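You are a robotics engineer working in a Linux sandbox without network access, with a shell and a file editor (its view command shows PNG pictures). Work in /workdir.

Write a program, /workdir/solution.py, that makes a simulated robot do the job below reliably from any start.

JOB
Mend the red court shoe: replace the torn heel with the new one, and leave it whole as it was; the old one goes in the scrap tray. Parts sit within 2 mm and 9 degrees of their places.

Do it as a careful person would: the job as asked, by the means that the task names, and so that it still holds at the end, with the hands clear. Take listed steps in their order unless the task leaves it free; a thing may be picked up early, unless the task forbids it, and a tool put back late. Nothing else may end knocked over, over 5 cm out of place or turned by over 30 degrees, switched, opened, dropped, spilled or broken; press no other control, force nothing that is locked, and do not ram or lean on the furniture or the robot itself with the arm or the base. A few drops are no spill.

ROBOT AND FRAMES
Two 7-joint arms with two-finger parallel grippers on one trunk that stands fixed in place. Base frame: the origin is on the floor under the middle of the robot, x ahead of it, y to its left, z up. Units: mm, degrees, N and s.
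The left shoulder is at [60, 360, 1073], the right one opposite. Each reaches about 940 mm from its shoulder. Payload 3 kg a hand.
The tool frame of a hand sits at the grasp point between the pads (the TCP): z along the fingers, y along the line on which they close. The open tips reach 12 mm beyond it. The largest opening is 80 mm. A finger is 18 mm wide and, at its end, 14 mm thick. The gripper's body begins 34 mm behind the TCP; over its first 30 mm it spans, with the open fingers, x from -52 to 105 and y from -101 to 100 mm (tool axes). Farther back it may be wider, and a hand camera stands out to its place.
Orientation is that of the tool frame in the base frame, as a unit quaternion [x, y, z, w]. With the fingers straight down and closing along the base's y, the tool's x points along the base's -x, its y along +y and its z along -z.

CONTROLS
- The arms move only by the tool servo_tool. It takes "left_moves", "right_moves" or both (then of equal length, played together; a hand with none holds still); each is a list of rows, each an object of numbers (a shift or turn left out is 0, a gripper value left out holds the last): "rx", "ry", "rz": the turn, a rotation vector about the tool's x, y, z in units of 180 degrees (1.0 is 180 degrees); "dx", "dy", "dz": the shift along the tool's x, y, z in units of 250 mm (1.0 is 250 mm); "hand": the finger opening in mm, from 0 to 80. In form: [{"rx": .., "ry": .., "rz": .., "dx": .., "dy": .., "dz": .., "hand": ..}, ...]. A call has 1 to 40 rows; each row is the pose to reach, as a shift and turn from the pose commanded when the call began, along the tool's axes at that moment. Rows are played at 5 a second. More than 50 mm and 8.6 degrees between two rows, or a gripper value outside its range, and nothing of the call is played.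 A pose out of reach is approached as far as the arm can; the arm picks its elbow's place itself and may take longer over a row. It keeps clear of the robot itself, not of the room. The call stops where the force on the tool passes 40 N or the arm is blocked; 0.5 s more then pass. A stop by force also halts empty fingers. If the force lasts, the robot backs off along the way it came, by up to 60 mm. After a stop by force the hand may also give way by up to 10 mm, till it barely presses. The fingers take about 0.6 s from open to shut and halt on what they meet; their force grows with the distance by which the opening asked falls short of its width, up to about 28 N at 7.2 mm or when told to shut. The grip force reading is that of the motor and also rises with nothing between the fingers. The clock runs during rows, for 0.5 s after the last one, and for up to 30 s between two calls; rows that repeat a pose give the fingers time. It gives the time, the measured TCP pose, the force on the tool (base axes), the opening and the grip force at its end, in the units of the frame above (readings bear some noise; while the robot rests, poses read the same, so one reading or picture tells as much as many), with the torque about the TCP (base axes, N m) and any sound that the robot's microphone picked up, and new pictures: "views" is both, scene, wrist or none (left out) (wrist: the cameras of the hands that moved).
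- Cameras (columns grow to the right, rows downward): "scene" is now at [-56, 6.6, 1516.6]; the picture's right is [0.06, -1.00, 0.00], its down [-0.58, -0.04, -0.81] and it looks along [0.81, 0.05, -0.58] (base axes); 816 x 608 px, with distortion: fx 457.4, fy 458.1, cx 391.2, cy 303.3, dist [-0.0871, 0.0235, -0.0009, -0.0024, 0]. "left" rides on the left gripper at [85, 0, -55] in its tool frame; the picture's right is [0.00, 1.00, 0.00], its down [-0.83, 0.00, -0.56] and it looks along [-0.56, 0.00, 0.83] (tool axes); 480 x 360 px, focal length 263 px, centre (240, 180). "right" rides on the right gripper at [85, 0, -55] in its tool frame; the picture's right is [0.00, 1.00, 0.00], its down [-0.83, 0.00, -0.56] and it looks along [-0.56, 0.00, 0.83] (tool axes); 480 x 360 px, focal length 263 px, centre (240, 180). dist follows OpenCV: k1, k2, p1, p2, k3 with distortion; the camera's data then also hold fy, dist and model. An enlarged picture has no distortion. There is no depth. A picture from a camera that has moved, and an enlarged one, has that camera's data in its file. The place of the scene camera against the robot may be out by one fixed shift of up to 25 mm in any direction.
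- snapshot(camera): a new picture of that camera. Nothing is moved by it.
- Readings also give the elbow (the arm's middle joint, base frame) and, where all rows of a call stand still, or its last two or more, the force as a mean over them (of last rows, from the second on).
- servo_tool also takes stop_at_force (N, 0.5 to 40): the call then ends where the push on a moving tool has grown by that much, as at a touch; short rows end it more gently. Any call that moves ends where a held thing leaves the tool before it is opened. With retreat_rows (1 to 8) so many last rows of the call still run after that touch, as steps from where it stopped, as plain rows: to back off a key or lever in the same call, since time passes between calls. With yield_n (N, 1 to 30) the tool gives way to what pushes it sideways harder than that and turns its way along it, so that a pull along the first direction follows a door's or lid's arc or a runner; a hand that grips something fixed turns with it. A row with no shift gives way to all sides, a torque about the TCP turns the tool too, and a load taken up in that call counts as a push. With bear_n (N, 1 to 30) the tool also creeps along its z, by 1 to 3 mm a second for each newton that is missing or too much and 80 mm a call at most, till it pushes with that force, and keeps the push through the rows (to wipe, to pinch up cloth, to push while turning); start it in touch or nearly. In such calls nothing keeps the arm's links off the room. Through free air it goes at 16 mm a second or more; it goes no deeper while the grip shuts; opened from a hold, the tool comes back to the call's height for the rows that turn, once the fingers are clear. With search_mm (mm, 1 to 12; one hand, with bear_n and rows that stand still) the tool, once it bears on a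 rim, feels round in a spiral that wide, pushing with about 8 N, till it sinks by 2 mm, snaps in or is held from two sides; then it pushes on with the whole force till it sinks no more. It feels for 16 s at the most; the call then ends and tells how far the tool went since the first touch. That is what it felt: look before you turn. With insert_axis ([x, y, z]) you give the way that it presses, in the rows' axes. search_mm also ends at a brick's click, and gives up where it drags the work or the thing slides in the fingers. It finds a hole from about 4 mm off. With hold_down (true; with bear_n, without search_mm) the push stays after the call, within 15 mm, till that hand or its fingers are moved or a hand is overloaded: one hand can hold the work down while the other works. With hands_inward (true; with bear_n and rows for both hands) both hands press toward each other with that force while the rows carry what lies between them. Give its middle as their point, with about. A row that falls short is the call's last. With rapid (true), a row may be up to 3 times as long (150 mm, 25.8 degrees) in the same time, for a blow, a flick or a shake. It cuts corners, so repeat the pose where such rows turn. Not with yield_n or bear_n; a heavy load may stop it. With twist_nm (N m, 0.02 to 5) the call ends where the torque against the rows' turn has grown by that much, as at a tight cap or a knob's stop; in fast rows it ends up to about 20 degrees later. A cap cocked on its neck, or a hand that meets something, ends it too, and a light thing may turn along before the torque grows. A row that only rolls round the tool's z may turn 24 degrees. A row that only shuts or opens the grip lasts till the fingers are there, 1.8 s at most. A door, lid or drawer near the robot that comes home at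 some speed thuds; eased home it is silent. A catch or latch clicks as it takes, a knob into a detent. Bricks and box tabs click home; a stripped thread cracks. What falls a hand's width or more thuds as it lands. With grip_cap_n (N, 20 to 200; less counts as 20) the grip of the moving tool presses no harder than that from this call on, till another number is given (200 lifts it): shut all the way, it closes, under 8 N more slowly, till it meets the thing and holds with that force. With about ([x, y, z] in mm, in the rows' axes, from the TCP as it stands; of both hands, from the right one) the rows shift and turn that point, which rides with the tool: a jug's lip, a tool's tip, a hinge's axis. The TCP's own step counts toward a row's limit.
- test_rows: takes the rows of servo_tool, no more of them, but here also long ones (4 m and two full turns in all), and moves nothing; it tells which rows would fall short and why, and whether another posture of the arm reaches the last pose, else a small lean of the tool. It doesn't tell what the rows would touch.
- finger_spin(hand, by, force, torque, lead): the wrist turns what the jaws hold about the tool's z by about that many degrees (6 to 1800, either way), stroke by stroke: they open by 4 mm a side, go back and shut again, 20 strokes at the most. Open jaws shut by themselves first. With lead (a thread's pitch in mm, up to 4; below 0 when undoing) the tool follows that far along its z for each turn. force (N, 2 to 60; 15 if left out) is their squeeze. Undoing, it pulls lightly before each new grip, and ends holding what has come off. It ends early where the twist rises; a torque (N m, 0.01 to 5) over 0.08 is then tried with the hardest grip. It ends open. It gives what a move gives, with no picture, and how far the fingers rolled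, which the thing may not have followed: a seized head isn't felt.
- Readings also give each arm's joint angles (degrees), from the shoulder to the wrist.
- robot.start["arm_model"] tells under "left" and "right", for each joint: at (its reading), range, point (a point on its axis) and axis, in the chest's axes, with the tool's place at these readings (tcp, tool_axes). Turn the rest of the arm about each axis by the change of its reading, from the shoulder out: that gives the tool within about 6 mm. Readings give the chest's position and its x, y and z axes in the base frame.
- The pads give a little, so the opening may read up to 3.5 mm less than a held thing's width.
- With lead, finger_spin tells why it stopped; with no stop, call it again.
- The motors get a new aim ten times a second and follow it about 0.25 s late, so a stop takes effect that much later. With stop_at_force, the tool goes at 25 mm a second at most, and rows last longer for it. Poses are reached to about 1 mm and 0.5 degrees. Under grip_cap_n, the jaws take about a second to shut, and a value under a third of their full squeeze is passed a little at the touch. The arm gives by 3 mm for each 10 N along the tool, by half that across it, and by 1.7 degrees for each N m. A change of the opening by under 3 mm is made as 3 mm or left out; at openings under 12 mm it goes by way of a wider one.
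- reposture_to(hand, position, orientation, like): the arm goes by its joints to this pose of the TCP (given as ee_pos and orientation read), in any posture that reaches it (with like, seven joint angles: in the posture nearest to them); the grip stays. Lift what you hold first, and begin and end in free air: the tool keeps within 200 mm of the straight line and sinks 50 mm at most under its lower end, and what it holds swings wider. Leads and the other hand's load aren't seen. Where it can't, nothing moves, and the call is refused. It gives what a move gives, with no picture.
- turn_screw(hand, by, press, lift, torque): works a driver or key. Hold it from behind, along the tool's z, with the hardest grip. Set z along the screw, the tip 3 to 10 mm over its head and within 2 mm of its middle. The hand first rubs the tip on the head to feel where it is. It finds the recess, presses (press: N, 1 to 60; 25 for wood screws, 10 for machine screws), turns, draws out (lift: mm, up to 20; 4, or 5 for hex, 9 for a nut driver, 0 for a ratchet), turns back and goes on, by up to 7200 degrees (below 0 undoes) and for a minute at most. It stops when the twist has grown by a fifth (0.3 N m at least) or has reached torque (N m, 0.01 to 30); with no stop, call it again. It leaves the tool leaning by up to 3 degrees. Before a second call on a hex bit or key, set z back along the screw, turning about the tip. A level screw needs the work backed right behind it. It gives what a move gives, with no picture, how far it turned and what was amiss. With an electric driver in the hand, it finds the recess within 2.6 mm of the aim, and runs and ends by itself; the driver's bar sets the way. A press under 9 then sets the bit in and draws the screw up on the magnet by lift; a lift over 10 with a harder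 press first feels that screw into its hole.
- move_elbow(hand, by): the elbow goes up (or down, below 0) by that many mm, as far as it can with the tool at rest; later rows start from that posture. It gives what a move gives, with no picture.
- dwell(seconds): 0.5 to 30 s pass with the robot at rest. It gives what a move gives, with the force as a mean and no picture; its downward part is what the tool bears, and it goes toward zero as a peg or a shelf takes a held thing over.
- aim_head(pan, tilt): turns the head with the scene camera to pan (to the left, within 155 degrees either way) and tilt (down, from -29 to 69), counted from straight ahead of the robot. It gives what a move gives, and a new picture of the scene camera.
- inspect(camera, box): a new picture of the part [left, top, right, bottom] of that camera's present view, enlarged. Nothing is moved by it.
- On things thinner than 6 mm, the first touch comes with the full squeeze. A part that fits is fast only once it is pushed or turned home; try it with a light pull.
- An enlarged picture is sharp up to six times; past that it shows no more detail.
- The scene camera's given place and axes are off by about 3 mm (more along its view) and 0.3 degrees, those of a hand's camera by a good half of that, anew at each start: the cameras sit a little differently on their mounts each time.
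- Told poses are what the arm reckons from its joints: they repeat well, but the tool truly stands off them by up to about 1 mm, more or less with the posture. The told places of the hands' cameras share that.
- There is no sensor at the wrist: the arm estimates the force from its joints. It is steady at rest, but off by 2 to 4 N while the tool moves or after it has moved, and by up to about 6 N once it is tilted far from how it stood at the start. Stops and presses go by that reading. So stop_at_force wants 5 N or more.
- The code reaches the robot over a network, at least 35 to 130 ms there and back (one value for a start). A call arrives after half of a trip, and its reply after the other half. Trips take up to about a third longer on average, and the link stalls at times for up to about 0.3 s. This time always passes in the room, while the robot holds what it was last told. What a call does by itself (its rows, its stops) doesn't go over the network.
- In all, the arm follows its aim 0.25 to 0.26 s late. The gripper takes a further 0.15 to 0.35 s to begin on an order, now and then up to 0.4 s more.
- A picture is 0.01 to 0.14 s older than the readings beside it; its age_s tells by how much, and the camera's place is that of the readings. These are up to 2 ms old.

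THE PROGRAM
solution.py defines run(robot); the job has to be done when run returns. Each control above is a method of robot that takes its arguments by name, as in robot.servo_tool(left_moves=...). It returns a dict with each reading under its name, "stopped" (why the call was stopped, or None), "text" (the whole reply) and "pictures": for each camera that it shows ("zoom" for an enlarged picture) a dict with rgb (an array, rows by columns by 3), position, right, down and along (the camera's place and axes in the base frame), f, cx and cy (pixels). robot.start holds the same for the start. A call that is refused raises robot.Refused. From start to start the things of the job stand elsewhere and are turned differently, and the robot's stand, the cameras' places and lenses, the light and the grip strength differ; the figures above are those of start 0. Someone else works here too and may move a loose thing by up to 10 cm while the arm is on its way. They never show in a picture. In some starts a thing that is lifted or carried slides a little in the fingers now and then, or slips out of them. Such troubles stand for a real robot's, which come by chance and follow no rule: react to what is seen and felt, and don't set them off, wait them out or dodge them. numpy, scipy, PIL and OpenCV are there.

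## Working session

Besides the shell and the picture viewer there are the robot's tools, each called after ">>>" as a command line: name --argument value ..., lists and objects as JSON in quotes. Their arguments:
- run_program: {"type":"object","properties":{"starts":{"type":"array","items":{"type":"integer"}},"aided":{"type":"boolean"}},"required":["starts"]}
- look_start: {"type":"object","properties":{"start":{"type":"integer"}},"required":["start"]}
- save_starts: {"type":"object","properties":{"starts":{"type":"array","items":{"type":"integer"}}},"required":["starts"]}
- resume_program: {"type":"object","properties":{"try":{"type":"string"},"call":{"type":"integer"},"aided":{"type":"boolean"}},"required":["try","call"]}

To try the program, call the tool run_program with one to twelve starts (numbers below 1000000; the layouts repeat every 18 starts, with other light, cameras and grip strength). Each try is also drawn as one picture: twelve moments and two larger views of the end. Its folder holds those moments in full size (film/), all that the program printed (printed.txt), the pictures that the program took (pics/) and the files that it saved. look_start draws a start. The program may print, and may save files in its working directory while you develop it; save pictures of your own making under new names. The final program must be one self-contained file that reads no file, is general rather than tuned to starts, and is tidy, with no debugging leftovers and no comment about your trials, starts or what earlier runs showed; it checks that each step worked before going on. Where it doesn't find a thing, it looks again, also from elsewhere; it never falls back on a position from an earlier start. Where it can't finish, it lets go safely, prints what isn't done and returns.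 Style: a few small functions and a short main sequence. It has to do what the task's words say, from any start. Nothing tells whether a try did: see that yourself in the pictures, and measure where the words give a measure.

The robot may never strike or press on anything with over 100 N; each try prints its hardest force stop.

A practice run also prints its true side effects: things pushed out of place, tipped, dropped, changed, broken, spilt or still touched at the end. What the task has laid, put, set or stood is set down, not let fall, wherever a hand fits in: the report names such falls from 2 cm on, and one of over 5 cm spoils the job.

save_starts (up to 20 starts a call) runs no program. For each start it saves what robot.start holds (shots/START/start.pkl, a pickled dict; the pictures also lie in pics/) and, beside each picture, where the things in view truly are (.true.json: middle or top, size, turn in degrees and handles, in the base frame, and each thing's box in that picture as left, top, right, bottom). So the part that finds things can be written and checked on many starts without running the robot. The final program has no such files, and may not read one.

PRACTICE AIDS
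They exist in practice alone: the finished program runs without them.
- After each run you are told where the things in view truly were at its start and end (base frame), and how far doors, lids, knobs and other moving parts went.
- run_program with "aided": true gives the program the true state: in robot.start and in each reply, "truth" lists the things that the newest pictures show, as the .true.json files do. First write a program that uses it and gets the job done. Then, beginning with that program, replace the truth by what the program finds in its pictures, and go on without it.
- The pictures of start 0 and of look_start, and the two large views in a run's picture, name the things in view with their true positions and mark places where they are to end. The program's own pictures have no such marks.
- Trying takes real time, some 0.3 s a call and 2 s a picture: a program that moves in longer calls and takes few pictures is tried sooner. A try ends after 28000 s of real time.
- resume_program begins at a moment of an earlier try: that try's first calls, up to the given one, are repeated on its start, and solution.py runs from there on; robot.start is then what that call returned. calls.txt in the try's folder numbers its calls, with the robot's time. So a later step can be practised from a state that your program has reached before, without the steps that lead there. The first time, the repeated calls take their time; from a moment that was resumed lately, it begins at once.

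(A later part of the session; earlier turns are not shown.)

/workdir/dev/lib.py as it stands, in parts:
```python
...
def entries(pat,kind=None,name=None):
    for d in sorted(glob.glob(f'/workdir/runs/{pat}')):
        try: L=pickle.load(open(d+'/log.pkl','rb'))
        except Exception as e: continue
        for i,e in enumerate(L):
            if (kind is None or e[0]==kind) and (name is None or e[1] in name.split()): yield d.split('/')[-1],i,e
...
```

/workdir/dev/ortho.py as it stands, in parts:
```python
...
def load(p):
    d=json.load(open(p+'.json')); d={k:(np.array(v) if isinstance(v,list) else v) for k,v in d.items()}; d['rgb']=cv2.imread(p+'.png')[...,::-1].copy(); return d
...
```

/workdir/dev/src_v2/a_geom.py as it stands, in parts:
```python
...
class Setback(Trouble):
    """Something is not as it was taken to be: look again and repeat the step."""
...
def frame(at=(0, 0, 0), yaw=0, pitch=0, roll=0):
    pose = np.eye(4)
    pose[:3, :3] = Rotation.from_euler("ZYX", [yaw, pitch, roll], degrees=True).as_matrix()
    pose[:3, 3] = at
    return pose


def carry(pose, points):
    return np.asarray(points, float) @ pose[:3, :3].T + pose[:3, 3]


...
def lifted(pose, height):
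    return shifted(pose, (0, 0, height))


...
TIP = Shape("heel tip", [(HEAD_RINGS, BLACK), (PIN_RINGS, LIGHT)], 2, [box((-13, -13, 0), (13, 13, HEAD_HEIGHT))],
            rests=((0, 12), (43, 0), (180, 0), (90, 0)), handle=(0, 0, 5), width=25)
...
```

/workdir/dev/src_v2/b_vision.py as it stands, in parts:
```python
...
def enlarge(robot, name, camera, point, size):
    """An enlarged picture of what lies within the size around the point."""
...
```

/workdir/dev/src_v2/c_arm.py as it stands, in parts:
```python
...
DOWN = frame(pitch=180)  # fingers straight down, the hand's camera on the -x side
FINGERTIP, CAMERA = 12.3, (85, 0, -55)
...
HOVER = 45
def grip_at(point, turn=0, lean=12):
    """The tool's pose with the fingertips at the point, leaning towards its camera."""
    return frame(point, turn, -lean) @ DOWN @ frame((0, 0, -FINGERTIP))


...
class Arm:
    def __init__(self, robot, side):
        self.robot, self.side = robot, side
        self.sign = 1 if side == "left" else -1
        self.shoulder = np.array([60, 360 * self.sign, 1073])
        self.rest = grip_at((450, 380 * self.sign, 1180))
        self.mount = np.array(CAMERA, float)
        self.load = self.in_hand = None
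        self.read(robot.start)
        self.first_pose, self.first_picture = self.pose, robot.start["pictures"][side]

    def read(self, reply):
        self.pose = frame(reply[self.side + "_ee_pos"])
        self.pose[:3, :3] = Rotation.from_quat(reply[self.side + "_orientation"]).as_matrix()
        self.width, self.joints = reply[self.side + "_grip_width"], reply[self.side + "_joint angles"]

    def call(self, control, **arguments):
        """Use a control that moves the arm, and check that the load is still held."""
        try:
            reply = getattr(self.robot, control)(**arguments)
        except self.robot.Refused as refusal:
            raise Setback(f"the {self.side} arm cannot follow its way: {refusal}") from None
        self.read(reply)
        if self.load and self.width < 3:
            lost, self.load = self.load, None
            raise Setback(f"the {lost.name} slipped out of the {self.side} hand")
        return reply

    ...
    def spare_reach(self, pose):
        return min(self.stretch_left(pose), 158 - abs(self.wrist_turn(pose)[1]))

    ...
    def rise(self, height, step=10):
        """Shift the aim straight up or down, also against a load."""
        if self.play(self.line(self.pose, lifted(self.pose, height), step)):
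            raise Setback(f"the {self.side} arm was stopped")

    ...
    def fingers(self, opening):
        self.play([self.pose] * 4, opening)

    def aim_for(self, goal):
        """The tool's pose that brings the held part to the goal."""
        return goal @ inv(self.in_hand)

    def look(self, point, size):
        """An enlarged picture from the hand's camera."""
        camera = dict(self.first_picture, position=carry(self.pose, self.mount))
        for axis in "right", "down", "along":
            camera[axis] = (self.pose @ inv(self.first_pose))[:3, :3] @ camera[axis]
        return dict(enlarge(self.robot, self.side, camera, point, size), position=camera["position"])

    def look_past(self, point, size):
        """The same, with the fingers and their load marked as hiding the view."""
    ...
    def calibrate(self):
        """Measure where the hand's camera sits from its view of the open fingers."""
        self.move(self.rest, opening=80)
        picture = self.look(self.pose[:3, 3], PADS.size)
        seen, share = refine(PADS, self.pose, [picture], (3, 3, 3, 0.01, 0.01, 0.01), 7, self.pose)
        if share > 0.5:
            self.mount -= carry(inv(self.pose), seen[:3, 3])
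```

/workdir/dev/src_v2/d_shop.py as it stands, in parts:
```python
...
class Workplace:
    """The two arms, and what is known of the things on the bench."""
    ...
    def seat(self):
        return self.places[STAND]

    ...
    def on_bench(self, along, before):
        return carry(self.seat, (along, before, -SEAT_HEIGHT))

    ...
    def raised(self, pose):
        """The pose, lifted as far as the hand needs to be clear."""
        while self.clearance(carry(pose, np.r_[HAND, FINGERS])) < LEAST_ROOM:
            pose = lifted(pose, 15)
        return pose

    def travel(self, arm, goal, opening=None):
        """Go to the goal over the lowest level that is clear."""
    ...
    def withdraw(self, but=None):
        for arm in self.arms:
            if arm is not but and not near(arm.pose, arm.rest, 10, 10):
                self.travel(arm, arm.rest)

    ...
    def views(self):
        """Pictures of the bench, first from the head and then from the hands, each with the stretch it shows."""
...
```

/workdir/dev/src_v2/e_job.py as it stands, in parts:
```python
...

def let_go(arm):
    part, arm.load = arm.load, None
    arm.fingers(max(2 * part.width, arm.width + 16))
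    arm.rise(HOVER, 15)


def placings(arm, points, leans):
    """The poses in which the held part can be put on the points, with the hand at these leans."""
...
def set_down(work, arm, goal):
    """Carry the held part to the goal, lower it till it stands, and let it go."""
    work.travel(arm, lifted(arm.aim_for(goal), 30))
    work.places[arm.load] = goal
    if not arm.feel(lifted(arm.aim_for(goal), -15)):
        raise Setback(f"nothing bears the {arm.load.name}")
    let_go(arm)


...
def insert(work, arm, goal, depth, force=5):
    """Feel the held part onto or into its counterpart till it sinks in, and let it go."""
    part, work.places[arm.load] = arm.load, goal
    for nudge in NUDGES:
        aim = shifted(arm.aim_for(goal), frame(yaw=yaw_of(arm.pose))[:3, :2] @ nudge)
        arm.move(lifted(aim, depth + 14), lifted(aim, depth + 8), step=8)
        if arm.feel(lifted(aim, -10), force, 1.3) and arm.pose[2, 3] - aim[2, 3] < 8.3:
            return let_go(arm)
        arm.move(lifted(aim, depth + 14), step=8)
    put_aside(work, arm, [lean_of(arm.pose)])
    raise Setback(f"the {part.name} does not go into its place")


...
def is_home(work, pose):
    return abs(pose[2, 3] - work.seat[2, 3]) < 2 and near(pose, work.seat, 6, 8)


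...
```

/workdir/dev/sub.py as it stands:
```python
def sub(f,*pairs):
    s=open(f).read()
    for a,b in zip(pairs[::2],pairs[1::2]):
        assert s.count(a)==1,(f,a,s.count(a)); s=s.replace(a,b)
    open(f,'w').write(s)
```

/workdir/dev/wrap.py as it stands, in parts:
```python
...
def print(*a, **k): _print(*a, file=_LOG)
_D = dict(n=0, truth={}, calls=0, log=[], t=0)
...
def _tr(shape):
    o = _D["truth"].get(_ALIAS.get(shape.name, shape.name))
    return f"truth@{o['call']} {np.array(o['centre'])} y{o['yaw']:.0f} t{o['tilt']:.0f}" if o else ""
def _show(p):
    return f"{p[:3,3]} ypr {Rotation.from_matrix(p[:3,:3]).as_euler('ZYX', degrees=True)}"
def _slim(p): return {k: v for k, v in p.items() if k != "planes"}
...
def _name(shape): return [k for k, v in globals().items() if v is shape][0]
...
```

```bash
cd /workdir; cat > /tmp/t.py <<'E'
exec(open('dev/lib.py').read())
for run in ['030_start53','025_start34','025_start41','025_start44']:
    J=[json.load(open(f)) for f in sorted(glob.glob(f'runs/{run}/pics/*_zoom.json'))]
    print(run)
    for r,i,e in entries(run,'match'):
        if len(e[2])<2: continue
        s=''
        for p in e[2]:
            j=[j for j in J if abs(j['f']-p['f'])<.06 and np.allclose(j['along'],p['along'],atol=1e-4) and np.allclose(j['right'],p['right'],atol=1e-4)][0]
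            d=p['position']-j['position']; s+=f" {np.array([d@p['right'],d@p['down'],d@p['along']])}"
        print('  ',e[1],s, e[5][:3,3])
E
python3 /tmp/t.py
```

```text
030_start53
   HEAD  [-0.2 -1.8 -3. ] [ 0.  -1.4 -2.6] [ 760.9 -126.1 1008.4]
   HEAD  [-0.5 -1.7 -2.8] [-0.2 -1.7 -3.1] [ 761.1 -126.4 1008.3]
   BLOCK  [-0.7 -3.  -3.8] [-0.4 -3.  -3.8] [ 657.4 -107.4  874.2]
   TRAY  [-0.3 -2.4 -2.3] [-0.1 -1.8 -2.7] [ 710.8 -236.1  877.8]
   HEEL  [-1.4  2.4 -2. ] [-1.7  2.1 -1.8] [766.4 153.5 897.4]
   HEEL  [-0.5 -2.9 -4.1] [-0.9 -2.9 -4.1] [687.5 195.9 897.3]
   BORE  [-0.1 -1.7 -2.6] [-0.5 -1.6 -2.4] [ 761.5 -127.2 1008.5]
   HEEL  [ 0.2 -1.7 -2.9] [-0.5 -1.5 -2.1] [ 762.5 -125.4 1007.4]
   TIP  [-0.4 -2.7 -3.5] [-0.2 -2.7 -3.7] [ 658.2 -106.8  874.6]
   BORE  [-0.5 -1.8 -2.7] [ 0.3 -1.6 -2.8] [ 761.6 -128.4 1009.9]
   HEAD  [ 0.2 -1.5 -2.6] [ 0.3 -1.7 -2.5] [ 761.8 -126.  1013.5]
   HEAD  [ 0.1 -1.8 -2.6] [-0.  -1.6 -2.8] [ 762.6 -125.7 1007.7]
025_start34
   HEAD  [-1.8  1.4 -0.9] [-1.6  1.3 -1.4] [ 760.8  -27.2 1007. ]
   HEAD  [-2.3  1.3 -1. ] [-2.1  1.  -1.1] [ 761.1  -28.  1007.7]
   BLOCK  [-0.6  2.  -0.6] [-0.7  2.  -0. ] [658.1 -20.3 873.3]
   TORN  [-1.9  1.3 -1.1] [-2.   1.7 -1.2] [ 760.8  -28.1 1007. ]
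   TRAY  [-2.   1.1 -1.2] [-2.1  1.3 -1. ] [ 714.6 -127.9  877.4]
   HEEL  [ 0.8  1.6 -0. ] [ 0.6  1.9 -0.3] [672.5 116.8 895.7]
   HEEL  [ 1.5  2.1 -2. ] [ 1.6  2.3 -2. ] [641.2 253.1 896.4]
   BORE  [ 2.1  2.6 -1.3] [ 2.6  2.5 -1.8] [ 761.3  -28.6 1007. ]
   HEEL  [ 2.3  2.6 -1.9] [ 2.3  2.6 -1.6] [ 761.5  -29.  1006.9]
   TIP  [-0.9  2.1  0.2] [-0.8  1.8 -0.3] [658.9 -20.1 873.4]
   BORE  [-2.   1.2 -1. ] [-2.   1.2 -1.3] [ 761.4  -27.4 1007. ]
   HEAD  [-2.3  1.  -1.1] [-1.9  1.5 -1.4] [ 761.1  -27.8 1012.9]
   HEAD  [-2.   1.5 -1.4] [-2.3  1.3 -1.2] [ 761.5  -27.8 1007.4]
025_start41
   HEAD  [ 1.1 -0.7  0.6] [ 1.1 -1.1  0.9] [ 710.9 -175.5 1007.3]
   HEAD  [ 1.2 -0.8  0.6] [ 1.3 -0.8  1.1] [ 710.8 -175.4 1007.4]
   BLOCK  [-0.9 -0.4  0.4] [-0.8 -1.2  0.9] [ 598.9 -149.   874.3]
   TORN  [ 1.1 -1.1  0.7] [ 1.2 -0.7  0.8] [ 711.2 -176.7 1007.8]
   TORN  [1.  1.4 1.4] [0.7 1.6 1.5] [ 706.5 -285.2  857.6]
   TORN  [1.  1.2 1.4] [0.8 1.2 1.4] [ 708.4 -274.1  857.2]
   TORN  [0.8 1.5 1.5] [0.9 1.5 1.4] [ 711.9 -253.6  859.2]
   TORN  [1.  1.5 1.5] [1.  1.4 1.2] [ 711.  -254.7  857.8]
   TORN  [1.2 1.5 1.4] [1.  1.7 1.5] [ 709.5 -269.9  859.2]
025_start44
   HEAD  [ 2.1  2.9 -1.6] [ 2.4  2.5 -1.1] [ 711.   -76.  1007.1]
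   HEAD  [ 2.5  2.7 -1.5] [ 2.2  2.5 -1.2] [ 711.3  -76.7 1007.5]
   BLOCK  [ 2.1  1.6 -2.4] [ 1.9  1.4 -2.6] [616.5  19.4 874.9]
   TORN  [ 2.1  2.5 -1.3] [ 2.1  2.5 -1.3] [ 711.4  -77.4 1007.5]
   TORN  [-0.2  2.4 -2.1] [-0.1  2.5 -2.2] [ 722.8 -171.5  854.5]
   TORN  [ 0.3  2.1 -2. ] [ 0.8  2.4 -2.5] [ 723.5 -170.6  856.2]
   TORN  [ 0.1  2.  -1.9] [-0.1  2.4 -1.6] [ 668.2 -147.1  852. ]
   TORN  [ 0.1  2.2 -1.9] [-0.1  2.1 -2.4] [ 679.3 -149.2  852.5]
   TORN  [ 0.5  2.6 -2.1] [ 0.1  1.9 -2.3] [ 726.1 -151.   867. ]
   TORN  [ 0.2  2.4 -1.7] [-0.1  2.1 -2. ] [ 720.2 -170.8  846.4]
   TORN  [-0.4  1.7 -2.2] [ 0.3  2.  -1.8] [ 724.8 -164.4  861.5]
   TORN  [-0.2  1.7 -1.7] [-0.4  2.1 -2. ] [ 675.2 -149.8  853.9]
   TORN  [-0.1  1.8 -2. ] [ 0.   2.3 -1.9] [ 674.4 -148.   848.7]
   TORN  [ 0.3  2.1 -1.9] [-0.2  1.9 -2.1] [ 678.7 -149.4  854.2]
   TORN  [ 0.3  2.5 -1.7] [ 0.   2.2 -2.2] [ 679.4 -149.1  855.1]
```

```bash
cd /workdir; cat > /tmp/t.py <<'E'
exec(open('dev/lib.py').read())
np.set_printoptions(precision=2)
for run in ['030_start53','025_start34','025_start36','025_start44','025_start39']:
    J=[json.load(open(f)) for f in sorted(glob.glob(f'runs/{run}/pics/*_zoom.json'))]
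    rows=[]
    for r,i,e in entries(run,'match'):
        if len(e[2])<2 or e[1] in('HEEL','BORE'): continue
        for p in e[2]:
            j=[j for j in J if abs(j['f']-p['f'])<.06 and np.allclose(j['along'],p['along'],atol=1e-4) and np.allclose(j['right'],p['right'],atol=1e-4)][0]
            rows.append((p['position']-j['position'],np.c_[p['right'],p['down'],p['along']]))
    A=np.vstack([np.c_[R,-np.eye(3)] for d,R in rows]); b=np.concatenate([d for d,R in rows])
    x=np.linalg.solve(A.T@A+1e-3*np.eye(6),A.T@b); res=(A@x-b).reshape(-1,3)
    j0=json.load(open(f'runs/{run}/pics/000_right.json'))
    print(run,x,'rms',res.std(0),'max',np.abs(res).max(0), j0['position'])
E
python3 /tmp/t.py; python3 - <<'E'
import pickle,glob
import numpy as np
from scipy.spatial.transform import Rotation as R
for f in sorted(glob.glob('/workdir/shots/*/start.pkl'))[:8]:
    s=pickle.load(open(f,'rb'))
    print(f.split('/')[-2],[np.round(np.array(s['pictures'][k]['position'])-s[k+'_ee_pos']-R.from_quat(s[k+'_orientation']).apply([85,0,-55]),1) for k in('left','right')], s['right_ee_pos'], s['right_orientation'])
E
```

```text
030_start53 [-1.65 -3.39 -1.81  1.58 -0.5  -1.75] rms [0.2  0.18 0.27] max [0.39 0.29 0.73] [496.4, -333.5, 1302.8]
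025_start34 [-0.36 -0.04 -0.62 -1.67 -0.55 -1.32] rms [0.22 0.14 0.2 ] max [0.4  0.29 0.35] [436.7, -219.0, 1349.5]
025_start36 [-0.31 -0.34 -4.15  1.24  1.21 -2.18] rms [0.17 0.13 0.15] max [0.34 0.31 0.38] [402.5, -238.2, 1307.0]
025_start44 [ 1.2   1.89 -1.53  1.06 -0.58 -0.38] rms [0.18 0.28 0.23] max [0.35 0.84 0.43] [419.1, -270.2, 1334.2]
025_start39 [ 0.9  -2.85  0.68 -1.55  0.48 -1.34] rms [0.11 0.16 0.21] max [0.27 0.44 0.39] [418.6, -215.3, 1255.3]
0 [array([ 0.2, -0.2, -0.7]), array([ 1.5, -0.2, -0.2])] [551.1, -359.5, 1254.1] [0.0, 1.0, 0.0, 0.0]
1 [array([-0.4, -0.3, -0.5]), array([-1.2, -0.9, -0.2])] [515.8, -239.6, 1222.9] [0.0, 1.0, 0.0, -0.001]
10 [array([-0.5, -0.4, -0.3]), array([-1.2, -1.2, -0.2])] [600.2, -231.2, 1221.3] [0.0, 1.0, 0.0, 0.0]
11 [array([ 0.3,  0. , -0.8]), array([ 1.5,  0.3, -0.5])] [514.4, -199.6, 1220.4] [0.001, 1.0, 0.0, 0.0]
12 [array([-0.1, -0.1, -0.7]), array([-1.5, -1.3, -0.1])] [481.5, -214.5, 1225.8] [0.001, 1.0, 0.0, 0.0]
13 [array([ 0.6, -0.1, -0.8]), array([1.3, 0.6, 0.1])] [558.0, -234.6, 1202.6] [0.001, 1.0, 0.0, 0.0]
14 [array([ 0.4,  0. , -0.4]), array([ 0.7,  1.1, -0.2])] [584.6, -275.7, 1219.2] [0.0, 1.0, 0.0, 0.0]
15 [array([ 0.1, -0.1, -0.5]), array([ 1.2, -0.6,  0.1])] [473.6, -212.7, 1194.9] [0.0, 1.0, 0.0, 0.0]
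```

```bash
cd /workdir; for r in runs/028_start{37,46,47,50} runs/020_start31 runs/0*_start8; do echo "--- $r"; grep -n 'DROP\|slipped' $r/log.txt 2>/dev/null| grep -v Trying | head -2 | cut -c1-150; grep 'match heel tip r' $r/log.txt 2>/dev/null | sed 's/.*truth@[0-9]*//; s/\[[0-9, ]*\]$//' | uniq | head -4; done
```

```text
--- runs/028_start37
72:   DROP at [ 685.    27.1 1041.4] ypr [ 56.2 -11.6   0. ]
76:   !! Setback the heel tip slipped out of the right hand
 [656.  93. 872.] y15 t0 
 [686.  55. 858.] y160 t45 
--- runs/028_start46
27:   !! Setback the heel tip slipped out of the right hand
 [819.  49. 858.] y55 t45 
--- runs/028_start47
75:   DROP at [ 760.9  -76.3 1082.9] ypr [ 91.9 -12.3   0.2]
79:   !! Setback the heel tip slipped out of the right hand
 [666.   4. 872.] y0 t0 
 [754. -41. 976.] y-85 t152 
--- runs/028_start50
26:   DROP at [620.8 -56.4 955.1] ypr [ 15.1 -11.8   0.1]
30:   !! Setback the heel tip slipped out of the right hand
 [624. -50. 857.] y26 t43 
--- runs/020_start31
41:   !! Setback the torn heel slipped out of the right hand
 [612.  39. 872.] y15 t0 
 [587. -66. 857.] y-1 t43 
--- runs/012_start8
30:   !! Dropped the heel tip slipped out of the right hand
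31:DROPPED the heel tip slipped out of the right hand
--- runs/013_start8
18:   !! Dropped the new heel slipped out of the left hand
19:DROPPED the new heel slipped out of the left hand
```

```bash
cd /workdir; for s in 37 46 47 50; do echo "--- $s"; sed -n '/slipped/,$p' runs/028_start$s/log.txt | grep 'match\|!!' | sed -e 's/  */ /g' -e 's/\[ /[/g' -e 's/truth.*t[0-9][0-9]* //' -e 's/match heel tip//' -e 's/ypr//' | cut -c1-120 | head -22; done
```

```text
--- 37
 !! Setback the heel tip slipped out of the right hand
  r30 merit 0.26 1s [684.9 53.9 853.5]  [159.3 0. -0. ] mid [684.7 54. 851.7] [26, 27]
 !! Setback the heel tip lies otherwise than it seemed
  r30 merit 0.28 1s [685.9 53.8 859.7]  [63.8 -48.7 8. ] mid [686.3 55.3 858.7] [28, 29]
 !! Setback the heel tip lies otherwise than it seemed
  r30 merit 0.41 1s [686.9 54.2 859.9]  [-114.8 47.3 -7.5] mid [687.2 55.3 858.4] [30, 31]
 !! Setback the heel tip lies otherwise than it seemed
  r30 merit 0.52 1s [686.4 54.3 857.8]  [160.3 -6.6 -42. ] mid [686.4 55.6 856.5] [32, 33]
 !! Setback the heel tip lies otherwise than it seemed
  r30 merit 0.74 0s [686.8 54. 857.9]  [160. -5.9 -46.5] mid [686.9 55.4 856.7] [34, 35]
 !! Trouble there is no room for a hand at the heel tip
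--- 46
 !! Setback the heel tip slipped out of the right hand
  r30 merit 0.24 0s [789. -56.9 995.2]  [84.6 0. 0. ] mid [789. -56.6 993.3] [12, 13]
 !! Setback the heel tip lies otherwise than it seemed
  r30 merit 0.29 0s [800.3 -56.2 986.5]  [83.6 0. 0. ] mid [800.3 -56. 984.7] [14, 15]
 !! Setback the heel tip lies otherwise than it seemed
  r30 merit 0.33 0s [806. -55.8 982.4]  [82.8 0. 0. ] mid [806. -55.5 980.6] [16, 17]
 !! Setback the fingers did not get hold of the heel tip
  r30 merit 0.23 0s [836.1 -28.3 859.3]  [178.3 -0.1 -92.6] mid [836. -26.4 859.4] [18, 19]
 !! Setback the heel tip lies otherwise than it seemed
  r30 merit 0.07 1s [840. -1.3 859.3]  [99.9 -33.5 70.8] mid [838.2 -1. 859. ] [20, 21]
 !! Setback the heel tip is not where it was
  r100 merit 0.12 5s [604.3 -234.9 863.5]  [-131.3 75.6 62.2] mid [606. -235.4 863.1] [22]
  r100 merit 0.11 4s [665.1 -129.4 863.3]  [178. 3.5 -84.7] mid [664.9 -127.5 863.1] [23]
  r100 merit 0.12 4s [711.1 -4.9 859.4]  [-88.3 1.1 -41.4] mid [709.9 -5.1 858. ] [24]
  r100 merit 0.11 4s [619.4 426.6 859.4]  [-16.4 -21.2 8.1] mid [620.4 426.6 857.8] [25]
  r100 merit 0.27 4s [645.3 -255.1 859.4]  [-173.4 20.7 -43.1] mid [645.3 -253.8 858. ] [26]
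  r100 merit 0.13 4s [606.3 21.8 863.3]  [-84.6 4.3 88.4] mid [608.2 21.8 863.3] [27]
  r100 merit 0.09 4s [807.6 140.6 874.3]  [92.8 -0. -0. ] mid [807.6 140.8 872.5] [28]
  r100 merit 0.36 4s [702.6 459.7 859.4]  [-88.7 24.7 -1.6] mid [702.5 460.3 857.6] [29]
  r30 merit 0.08 1s [705.8 449.6 861.5]  [-172.9 -8.3 -128.2] mid [705.6 451. 862.6] [30, 31]
 !! Setback the heel tip is not where it was
  r100 merit 0.14 5s [603.2 -231.5 859.4]  [-78.9 8.2 19. ] mid [603.7 -231.4 857.6] [32]
--- 47
 !! Setback the heel tip slipped out of the right hand
  r30 merit 0.12 1s [705.1 -14.3 855.6]  [-0.1 0. 0. ] mid [705.3 -14.3 853.8] [26, 27]
 !! Setback the heel tip is not where it was
  r100 merit 0.17 6s [654. 33.2 862.4]  [-57.1 89.1 31.4] mid [653.9 35. 862.2] [28]
  r100 merit 0.16 4s [656. 32.3 862.4]  [113.3 88.4 -158.4] mid [655.9 34.1 862.2] [29]
  r100 merit 0.13 4s [616.4 10.3 858.3]  [-91.5 -4. -41. ] mid [615.2 10. 856.9] [30]
  r100 merit 0.13 4s [597.7 432.4 858.3]  [-16.9 -21.5 35.7] mid [598.7 433.2 857. ] [31]
  r100 merit 0.22 4s [637.7 -257.4 873.2]  [-0.5 -0. -0. ] mid [637.9 -257.4 871.4] [32]
  r100 merit 0.17 4s [654.1 34. 862.2]  [-4.2 -33.3 95.9] mid [654.3 35.9 862.5] [33]
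  r100 merit 0.16 3s [675.6 26.4 862.2]  [3.5 -6.1 -97.5] mid [676. 24.5 862.5] [34]
  r100 merit 0.32 4s [696.9 458.8 858.3]  [166.5 15.1 -70.3] mid [697.2 460.5 857.6] [35]
  r30 merit 0.06 0s [672.6 459.8 858.7]  [115.5 -27. -81.5] mid [674.2 460.9 858.6] [36, 37]
 !! Setback the heel tip is not where it was
  r100 merit 0.17 5s [794.8 -168.6 873.2]  [97.3 -0. -0. ] mid [794.7 -168.4 871.4] [38]
  r100 merit 0.16 4s [655.3 32.3 862.4]  [113.2 87.6 -158.8] mid [655.3 34.1 862.2] [39]
  r100 merit 0.12 4s [618.6 13.3 858.3]  [-79. -9.2 -40.4] mid [617.5 12.6 856.9] [40]
  r100 merit 0.14 4s [599.9 433.4 858.3]  [166.4 31.5 31.8] mid [600.3 432.3 856.8] [41]
  r100 merit 0.23 4s [637.3 -257.5 873.2]  [0.7 -0. -0. ] mid [637.6 -257.5 871.4] [42]
  r100 merit 0.16 4s [665.5 35.1 862.2]  [178.6 11.8 -97.3] mid [665.2 36.9 862.4] [43]
  r100 merit 0.15 4s [679.2 24.4 862.4]  [150.9 85.6 58.8] mid [679.2 22.5 862.1] [44]
  r100 merit 0.29 4s [694.3 457.6 858.3]  [-178.1 -11.5 -24.4] mid [693.6 458.4 856.7] [45]
  r30 merit 0.10 1s [664.1 479.9 860.1]  [40.5 -81.6 -126.4] mid [664.3 478. 860.5] [46, 47]
--- 50
 !! Setback the heel tip slipped out of the right hand
  r30 merit 0.16 0s [700.1 -49.6 859.9]  [-168.5 -11.7 36.8] mid [699.8 -50.8 858.5] [12, 13]
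 !! Setback the heel tip is not where it was
  r100 merit 0.39 5s [621.3 -53.4 860.2]  [39.1 32.1 -1.5] mid [620.8 -53.9 858.5] [14]
  r30 merit 0.25 0s [624.6 -48.9 859.1]  [74.6 38. 32.3] mid [623.4 -49.4 857.7] [15, 16]
 !! Setback the heel tip lies otherwise than it seemed
  r30 merit 0.33 1s [625.4 -49.3 859.4]  [145.9 -21.1 36.2] mid [624.1 -49.7 858.1] [17, 18]
 !! Setback the heel tip lies otherwise than it seemed
  r30 merit 0.32 1s [626. -49.2 859. ]  [158.4 -30. 30.8] mid [624.7 -49.7 857.7] [19, 20]
 !! Setback the heel tip lies otherwise than it seemed
  r30 merit 0.32 1s [625.5 -49.2 859.2]  [156.4 -29.7 31.6] mid [624.2 -49.7 858. ] [21, 22]
 !! Setback the fingers did not get hold of the heel tip
  r30 merit 0.30 1s [624.6 -49.4 860. ]  [83.7 27. 33.8] mid [623.6 -49.8 858.5] [23, 24]
 !! Setback the heel tip lies otherwise than it seemed
  r30 merit 0.29 1s [625.2 -49.2 859.6]  [80.9 28.2 32.5] mid [624.1 -49.5 858.1] [25, 26]
 !! Setback the fingers did not get hold of the heel tip
  r30 merit 0.32 1s [625.5 -49.2 859.1]  [153.6 -28.7 32.6] mid [624.2 -49.6 857.9] [27, 28]
 !! Setback the heel tip lies otherwise than it seemed
  r30 merit 0.33 1s [627. -50. 858.2]  [115.8 0.5 41.1] mid [625.8 -50.3 856.8] [29, 30]
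 !! Setback the heel tip lies otherwise than it seemed
  r30 merit 0.40 1s [625.9 -49.4 859.1]  [17.8 42.1 -6.5] mid [625. -50. 857.6] [31, 32]
 !! Setback the heel tip lies otherwise than it seemed
```

```bash
cd /workdir; python3 - <<'E'
import cv2,numpy as np
L=[(37,26),(37,27),(37,34),(37,35),(50,14),(50,15),(50,16),(50,32),(46,13),(46,19),(46,26),(46,29)]
ims=[cv2.resize(cv2.imread(f'runs/028_start{s}/fit{n:02d}.jpg'),(440,330),interpolation=cv2.INTER_AREA) for s,n in L]
cv2.imwrite('pics/m.png',np.vstack([np.hstack(ims[i:i+4]) for i in range(0,12,4)]))
E
```

```text
(no output)
```

View /workdir/pics/m.png

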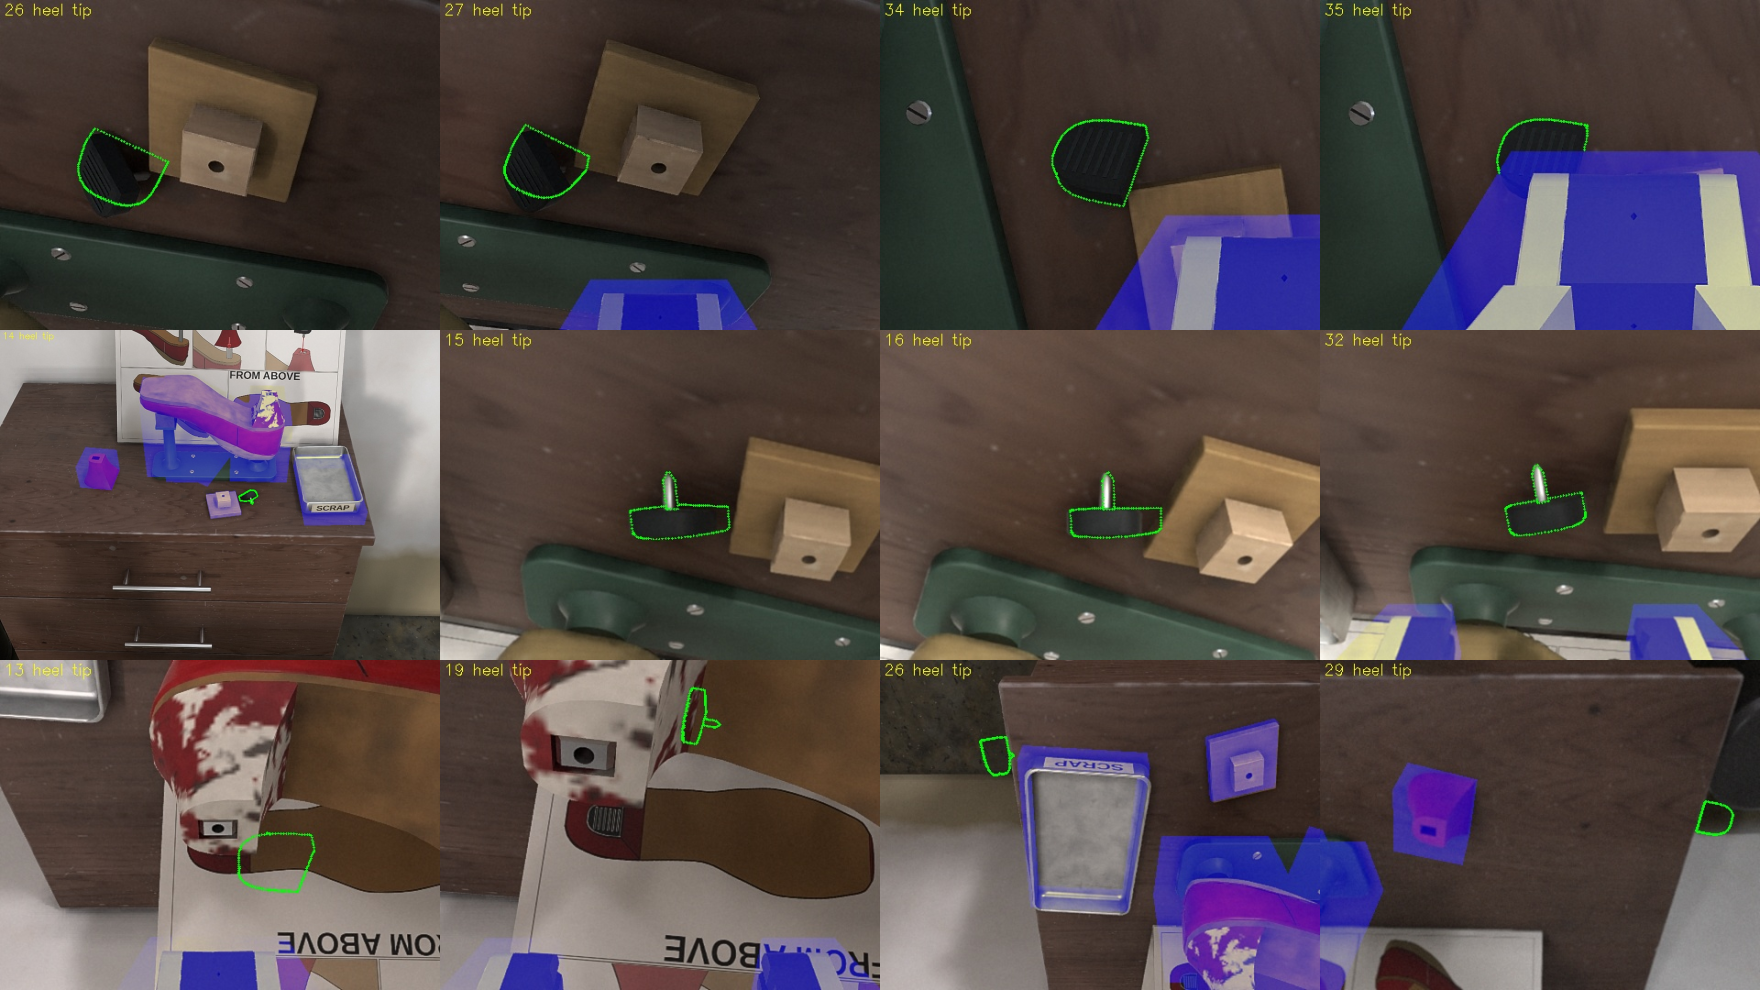

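```bash
cd /workdir; cat dev/sub.py; python3 - <<'E'
exec(open('dev/sub.py').read())
sub('src/c_arm.py',
'''        self.mount = np.array(CAMERA, float)
        self.load = self.in_hand = None
        self.read(robot.start)
        self.first_pose, self.first_picture = self.pose, robot.start["pictures"][side]
''','''        self.load = self.in_hand = None
        self.read(robot.start)
        self.first_pose, self.first_picture = self.pose, robot.start["pictures"][side]
        self.told_error = self.first_picture["position"] - carry(self.pose, CAMERA)
        self.mount_error = np.zeros(3)
''',
'''            lost, self.load = self.load, None
            raise Setback(f"the {lost.name} slipped out of the {self.side} hand")
''','''            lost = self.load
            self.let_go()
            raise Setback(f"the {lost.name} slipped out of the {self.side} hand")
''',
'''    def aim_for(self, goal):
''','''    def let_go(self):
        part, self.load = self.load, None
        self.fingers(max(2 * part.width, self.width + 16))
        self.rise(HOVER, 15)

    def aim_for(self, goal):
''',
'''        camera = dict(self.first_picture, position=carry(self.pose, self.mount))
''','''        camera = dict(self.first_picture, position=carry(self.pose, CAMERA))
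''',
'''        return dict(enlarge(self.robot, self.side, camera, point, size), position=camera["position"])
''','''        picture = enlarge(self.robot, self.side, camera, point, size)
        picture["position"] -= self.told_error + self.pose[:3, :3] @ self.mount_error
        return picture
''',
'''            self.mount -= carry(inv(self.pose), seen[:3, 3])''','''            self.mount_error = carry(inv(self.pose), seen[:3, 3])
''')
sub('src/e_job.py',
'''def let_go(arm):
    part, arm.load = arm.load, None
    arm.fingers(max(2 * part.width, arm.width + 16))
    arm.rise(HOVER, 15)


''','',
'''        raise Setback(f"nothing bears the {arm.load.name}")
    let_go(arm)''','''        raise Setback(f"nothing bears the {arm.load.name}")
    arm.let_go()''',
'return let_go(arm)','return arm.let_go()',
'work.seat[2, 3]) < 2 and','work.seat[2, 3]) < 2.5 and')
E
cat > dev/x5.py <<'E'

import random
def _custom(robot):
    work = Workplace(robot); right = work.right
    rnd = random.Random(int(1e3 * norm(right.first_pose[:3, 3])))
    for s in find_stand, find_seat, pull_tip: s(work)
    at = work.on_bench(rnd.uniform(-30, 200), rnd.uniform(55, 115)) + (0, 0, rnd.uniform(90, 170))
    goal = work.raised(grip_at(at, rnd.uniform(0, 60), rnd.choice([12, 12, 12, -50])))
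    work.travel(right, goal)
    print("DROP at", _show(right.pose @ DOWN)); right.let_go(); work.places.pop(TIP)
    for picture, along, size in work.views():
        robot.snapshot(camera="scene") if False else None
        _D["log"].append(("view", "TIP", [_slim(picture)], along, size, dict(work.places and {_name(k): v for k, v in work.places.items()}), None, dict(_D["truth"])))
    print(_tr(TIP)); o = _D["truth"]["small heel tip"]; c = np.array(o["centre"])
    work.withdraw()
    for turn, lean in (rnd.uniform(-20, 30), 12), (rnd.uniform(40, 100), rnd.choice([12, 21, -10, -30])):
        hover = work.raised(grip_at(c + (0, 0, HOVER), turn, lean)); pictures = []
        asides = [work.raised(lifted(hover, 20) @ frame((0, side, 0))) for side in (50, -50)]
        for pose in max(asides, key=lambda aside: 9 * min(right.spare_reach(aside), 0) - aside[2, 3]), hover:
            work.travel(right, pose); pictures.append(right.look_past(c + np.r_[rnd.uniform(-8, 8), rnd.uniform(-8, 8), 0], TIP.size + 30))
        _D["log"].append(("close", "TIP", [_slim(q) for q in pictures], None, None, {_name(k): v for k, v in work.places.items()}, None, dict(_D["truth"])))
    print("TRUTH", _tr(TIP))
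E
dev/build.sh dev dev/x5.py
```

```text
def sub(f,*pairs):
    s=open(f).read()
    for a,b in zip(pairs[::2],pairs[1::2]):
        assert s.count(a)==1,(f,a,s.count(a)); s=s.replace(a,b)
    open(f,'w').write(s)
1057 solution.py
```

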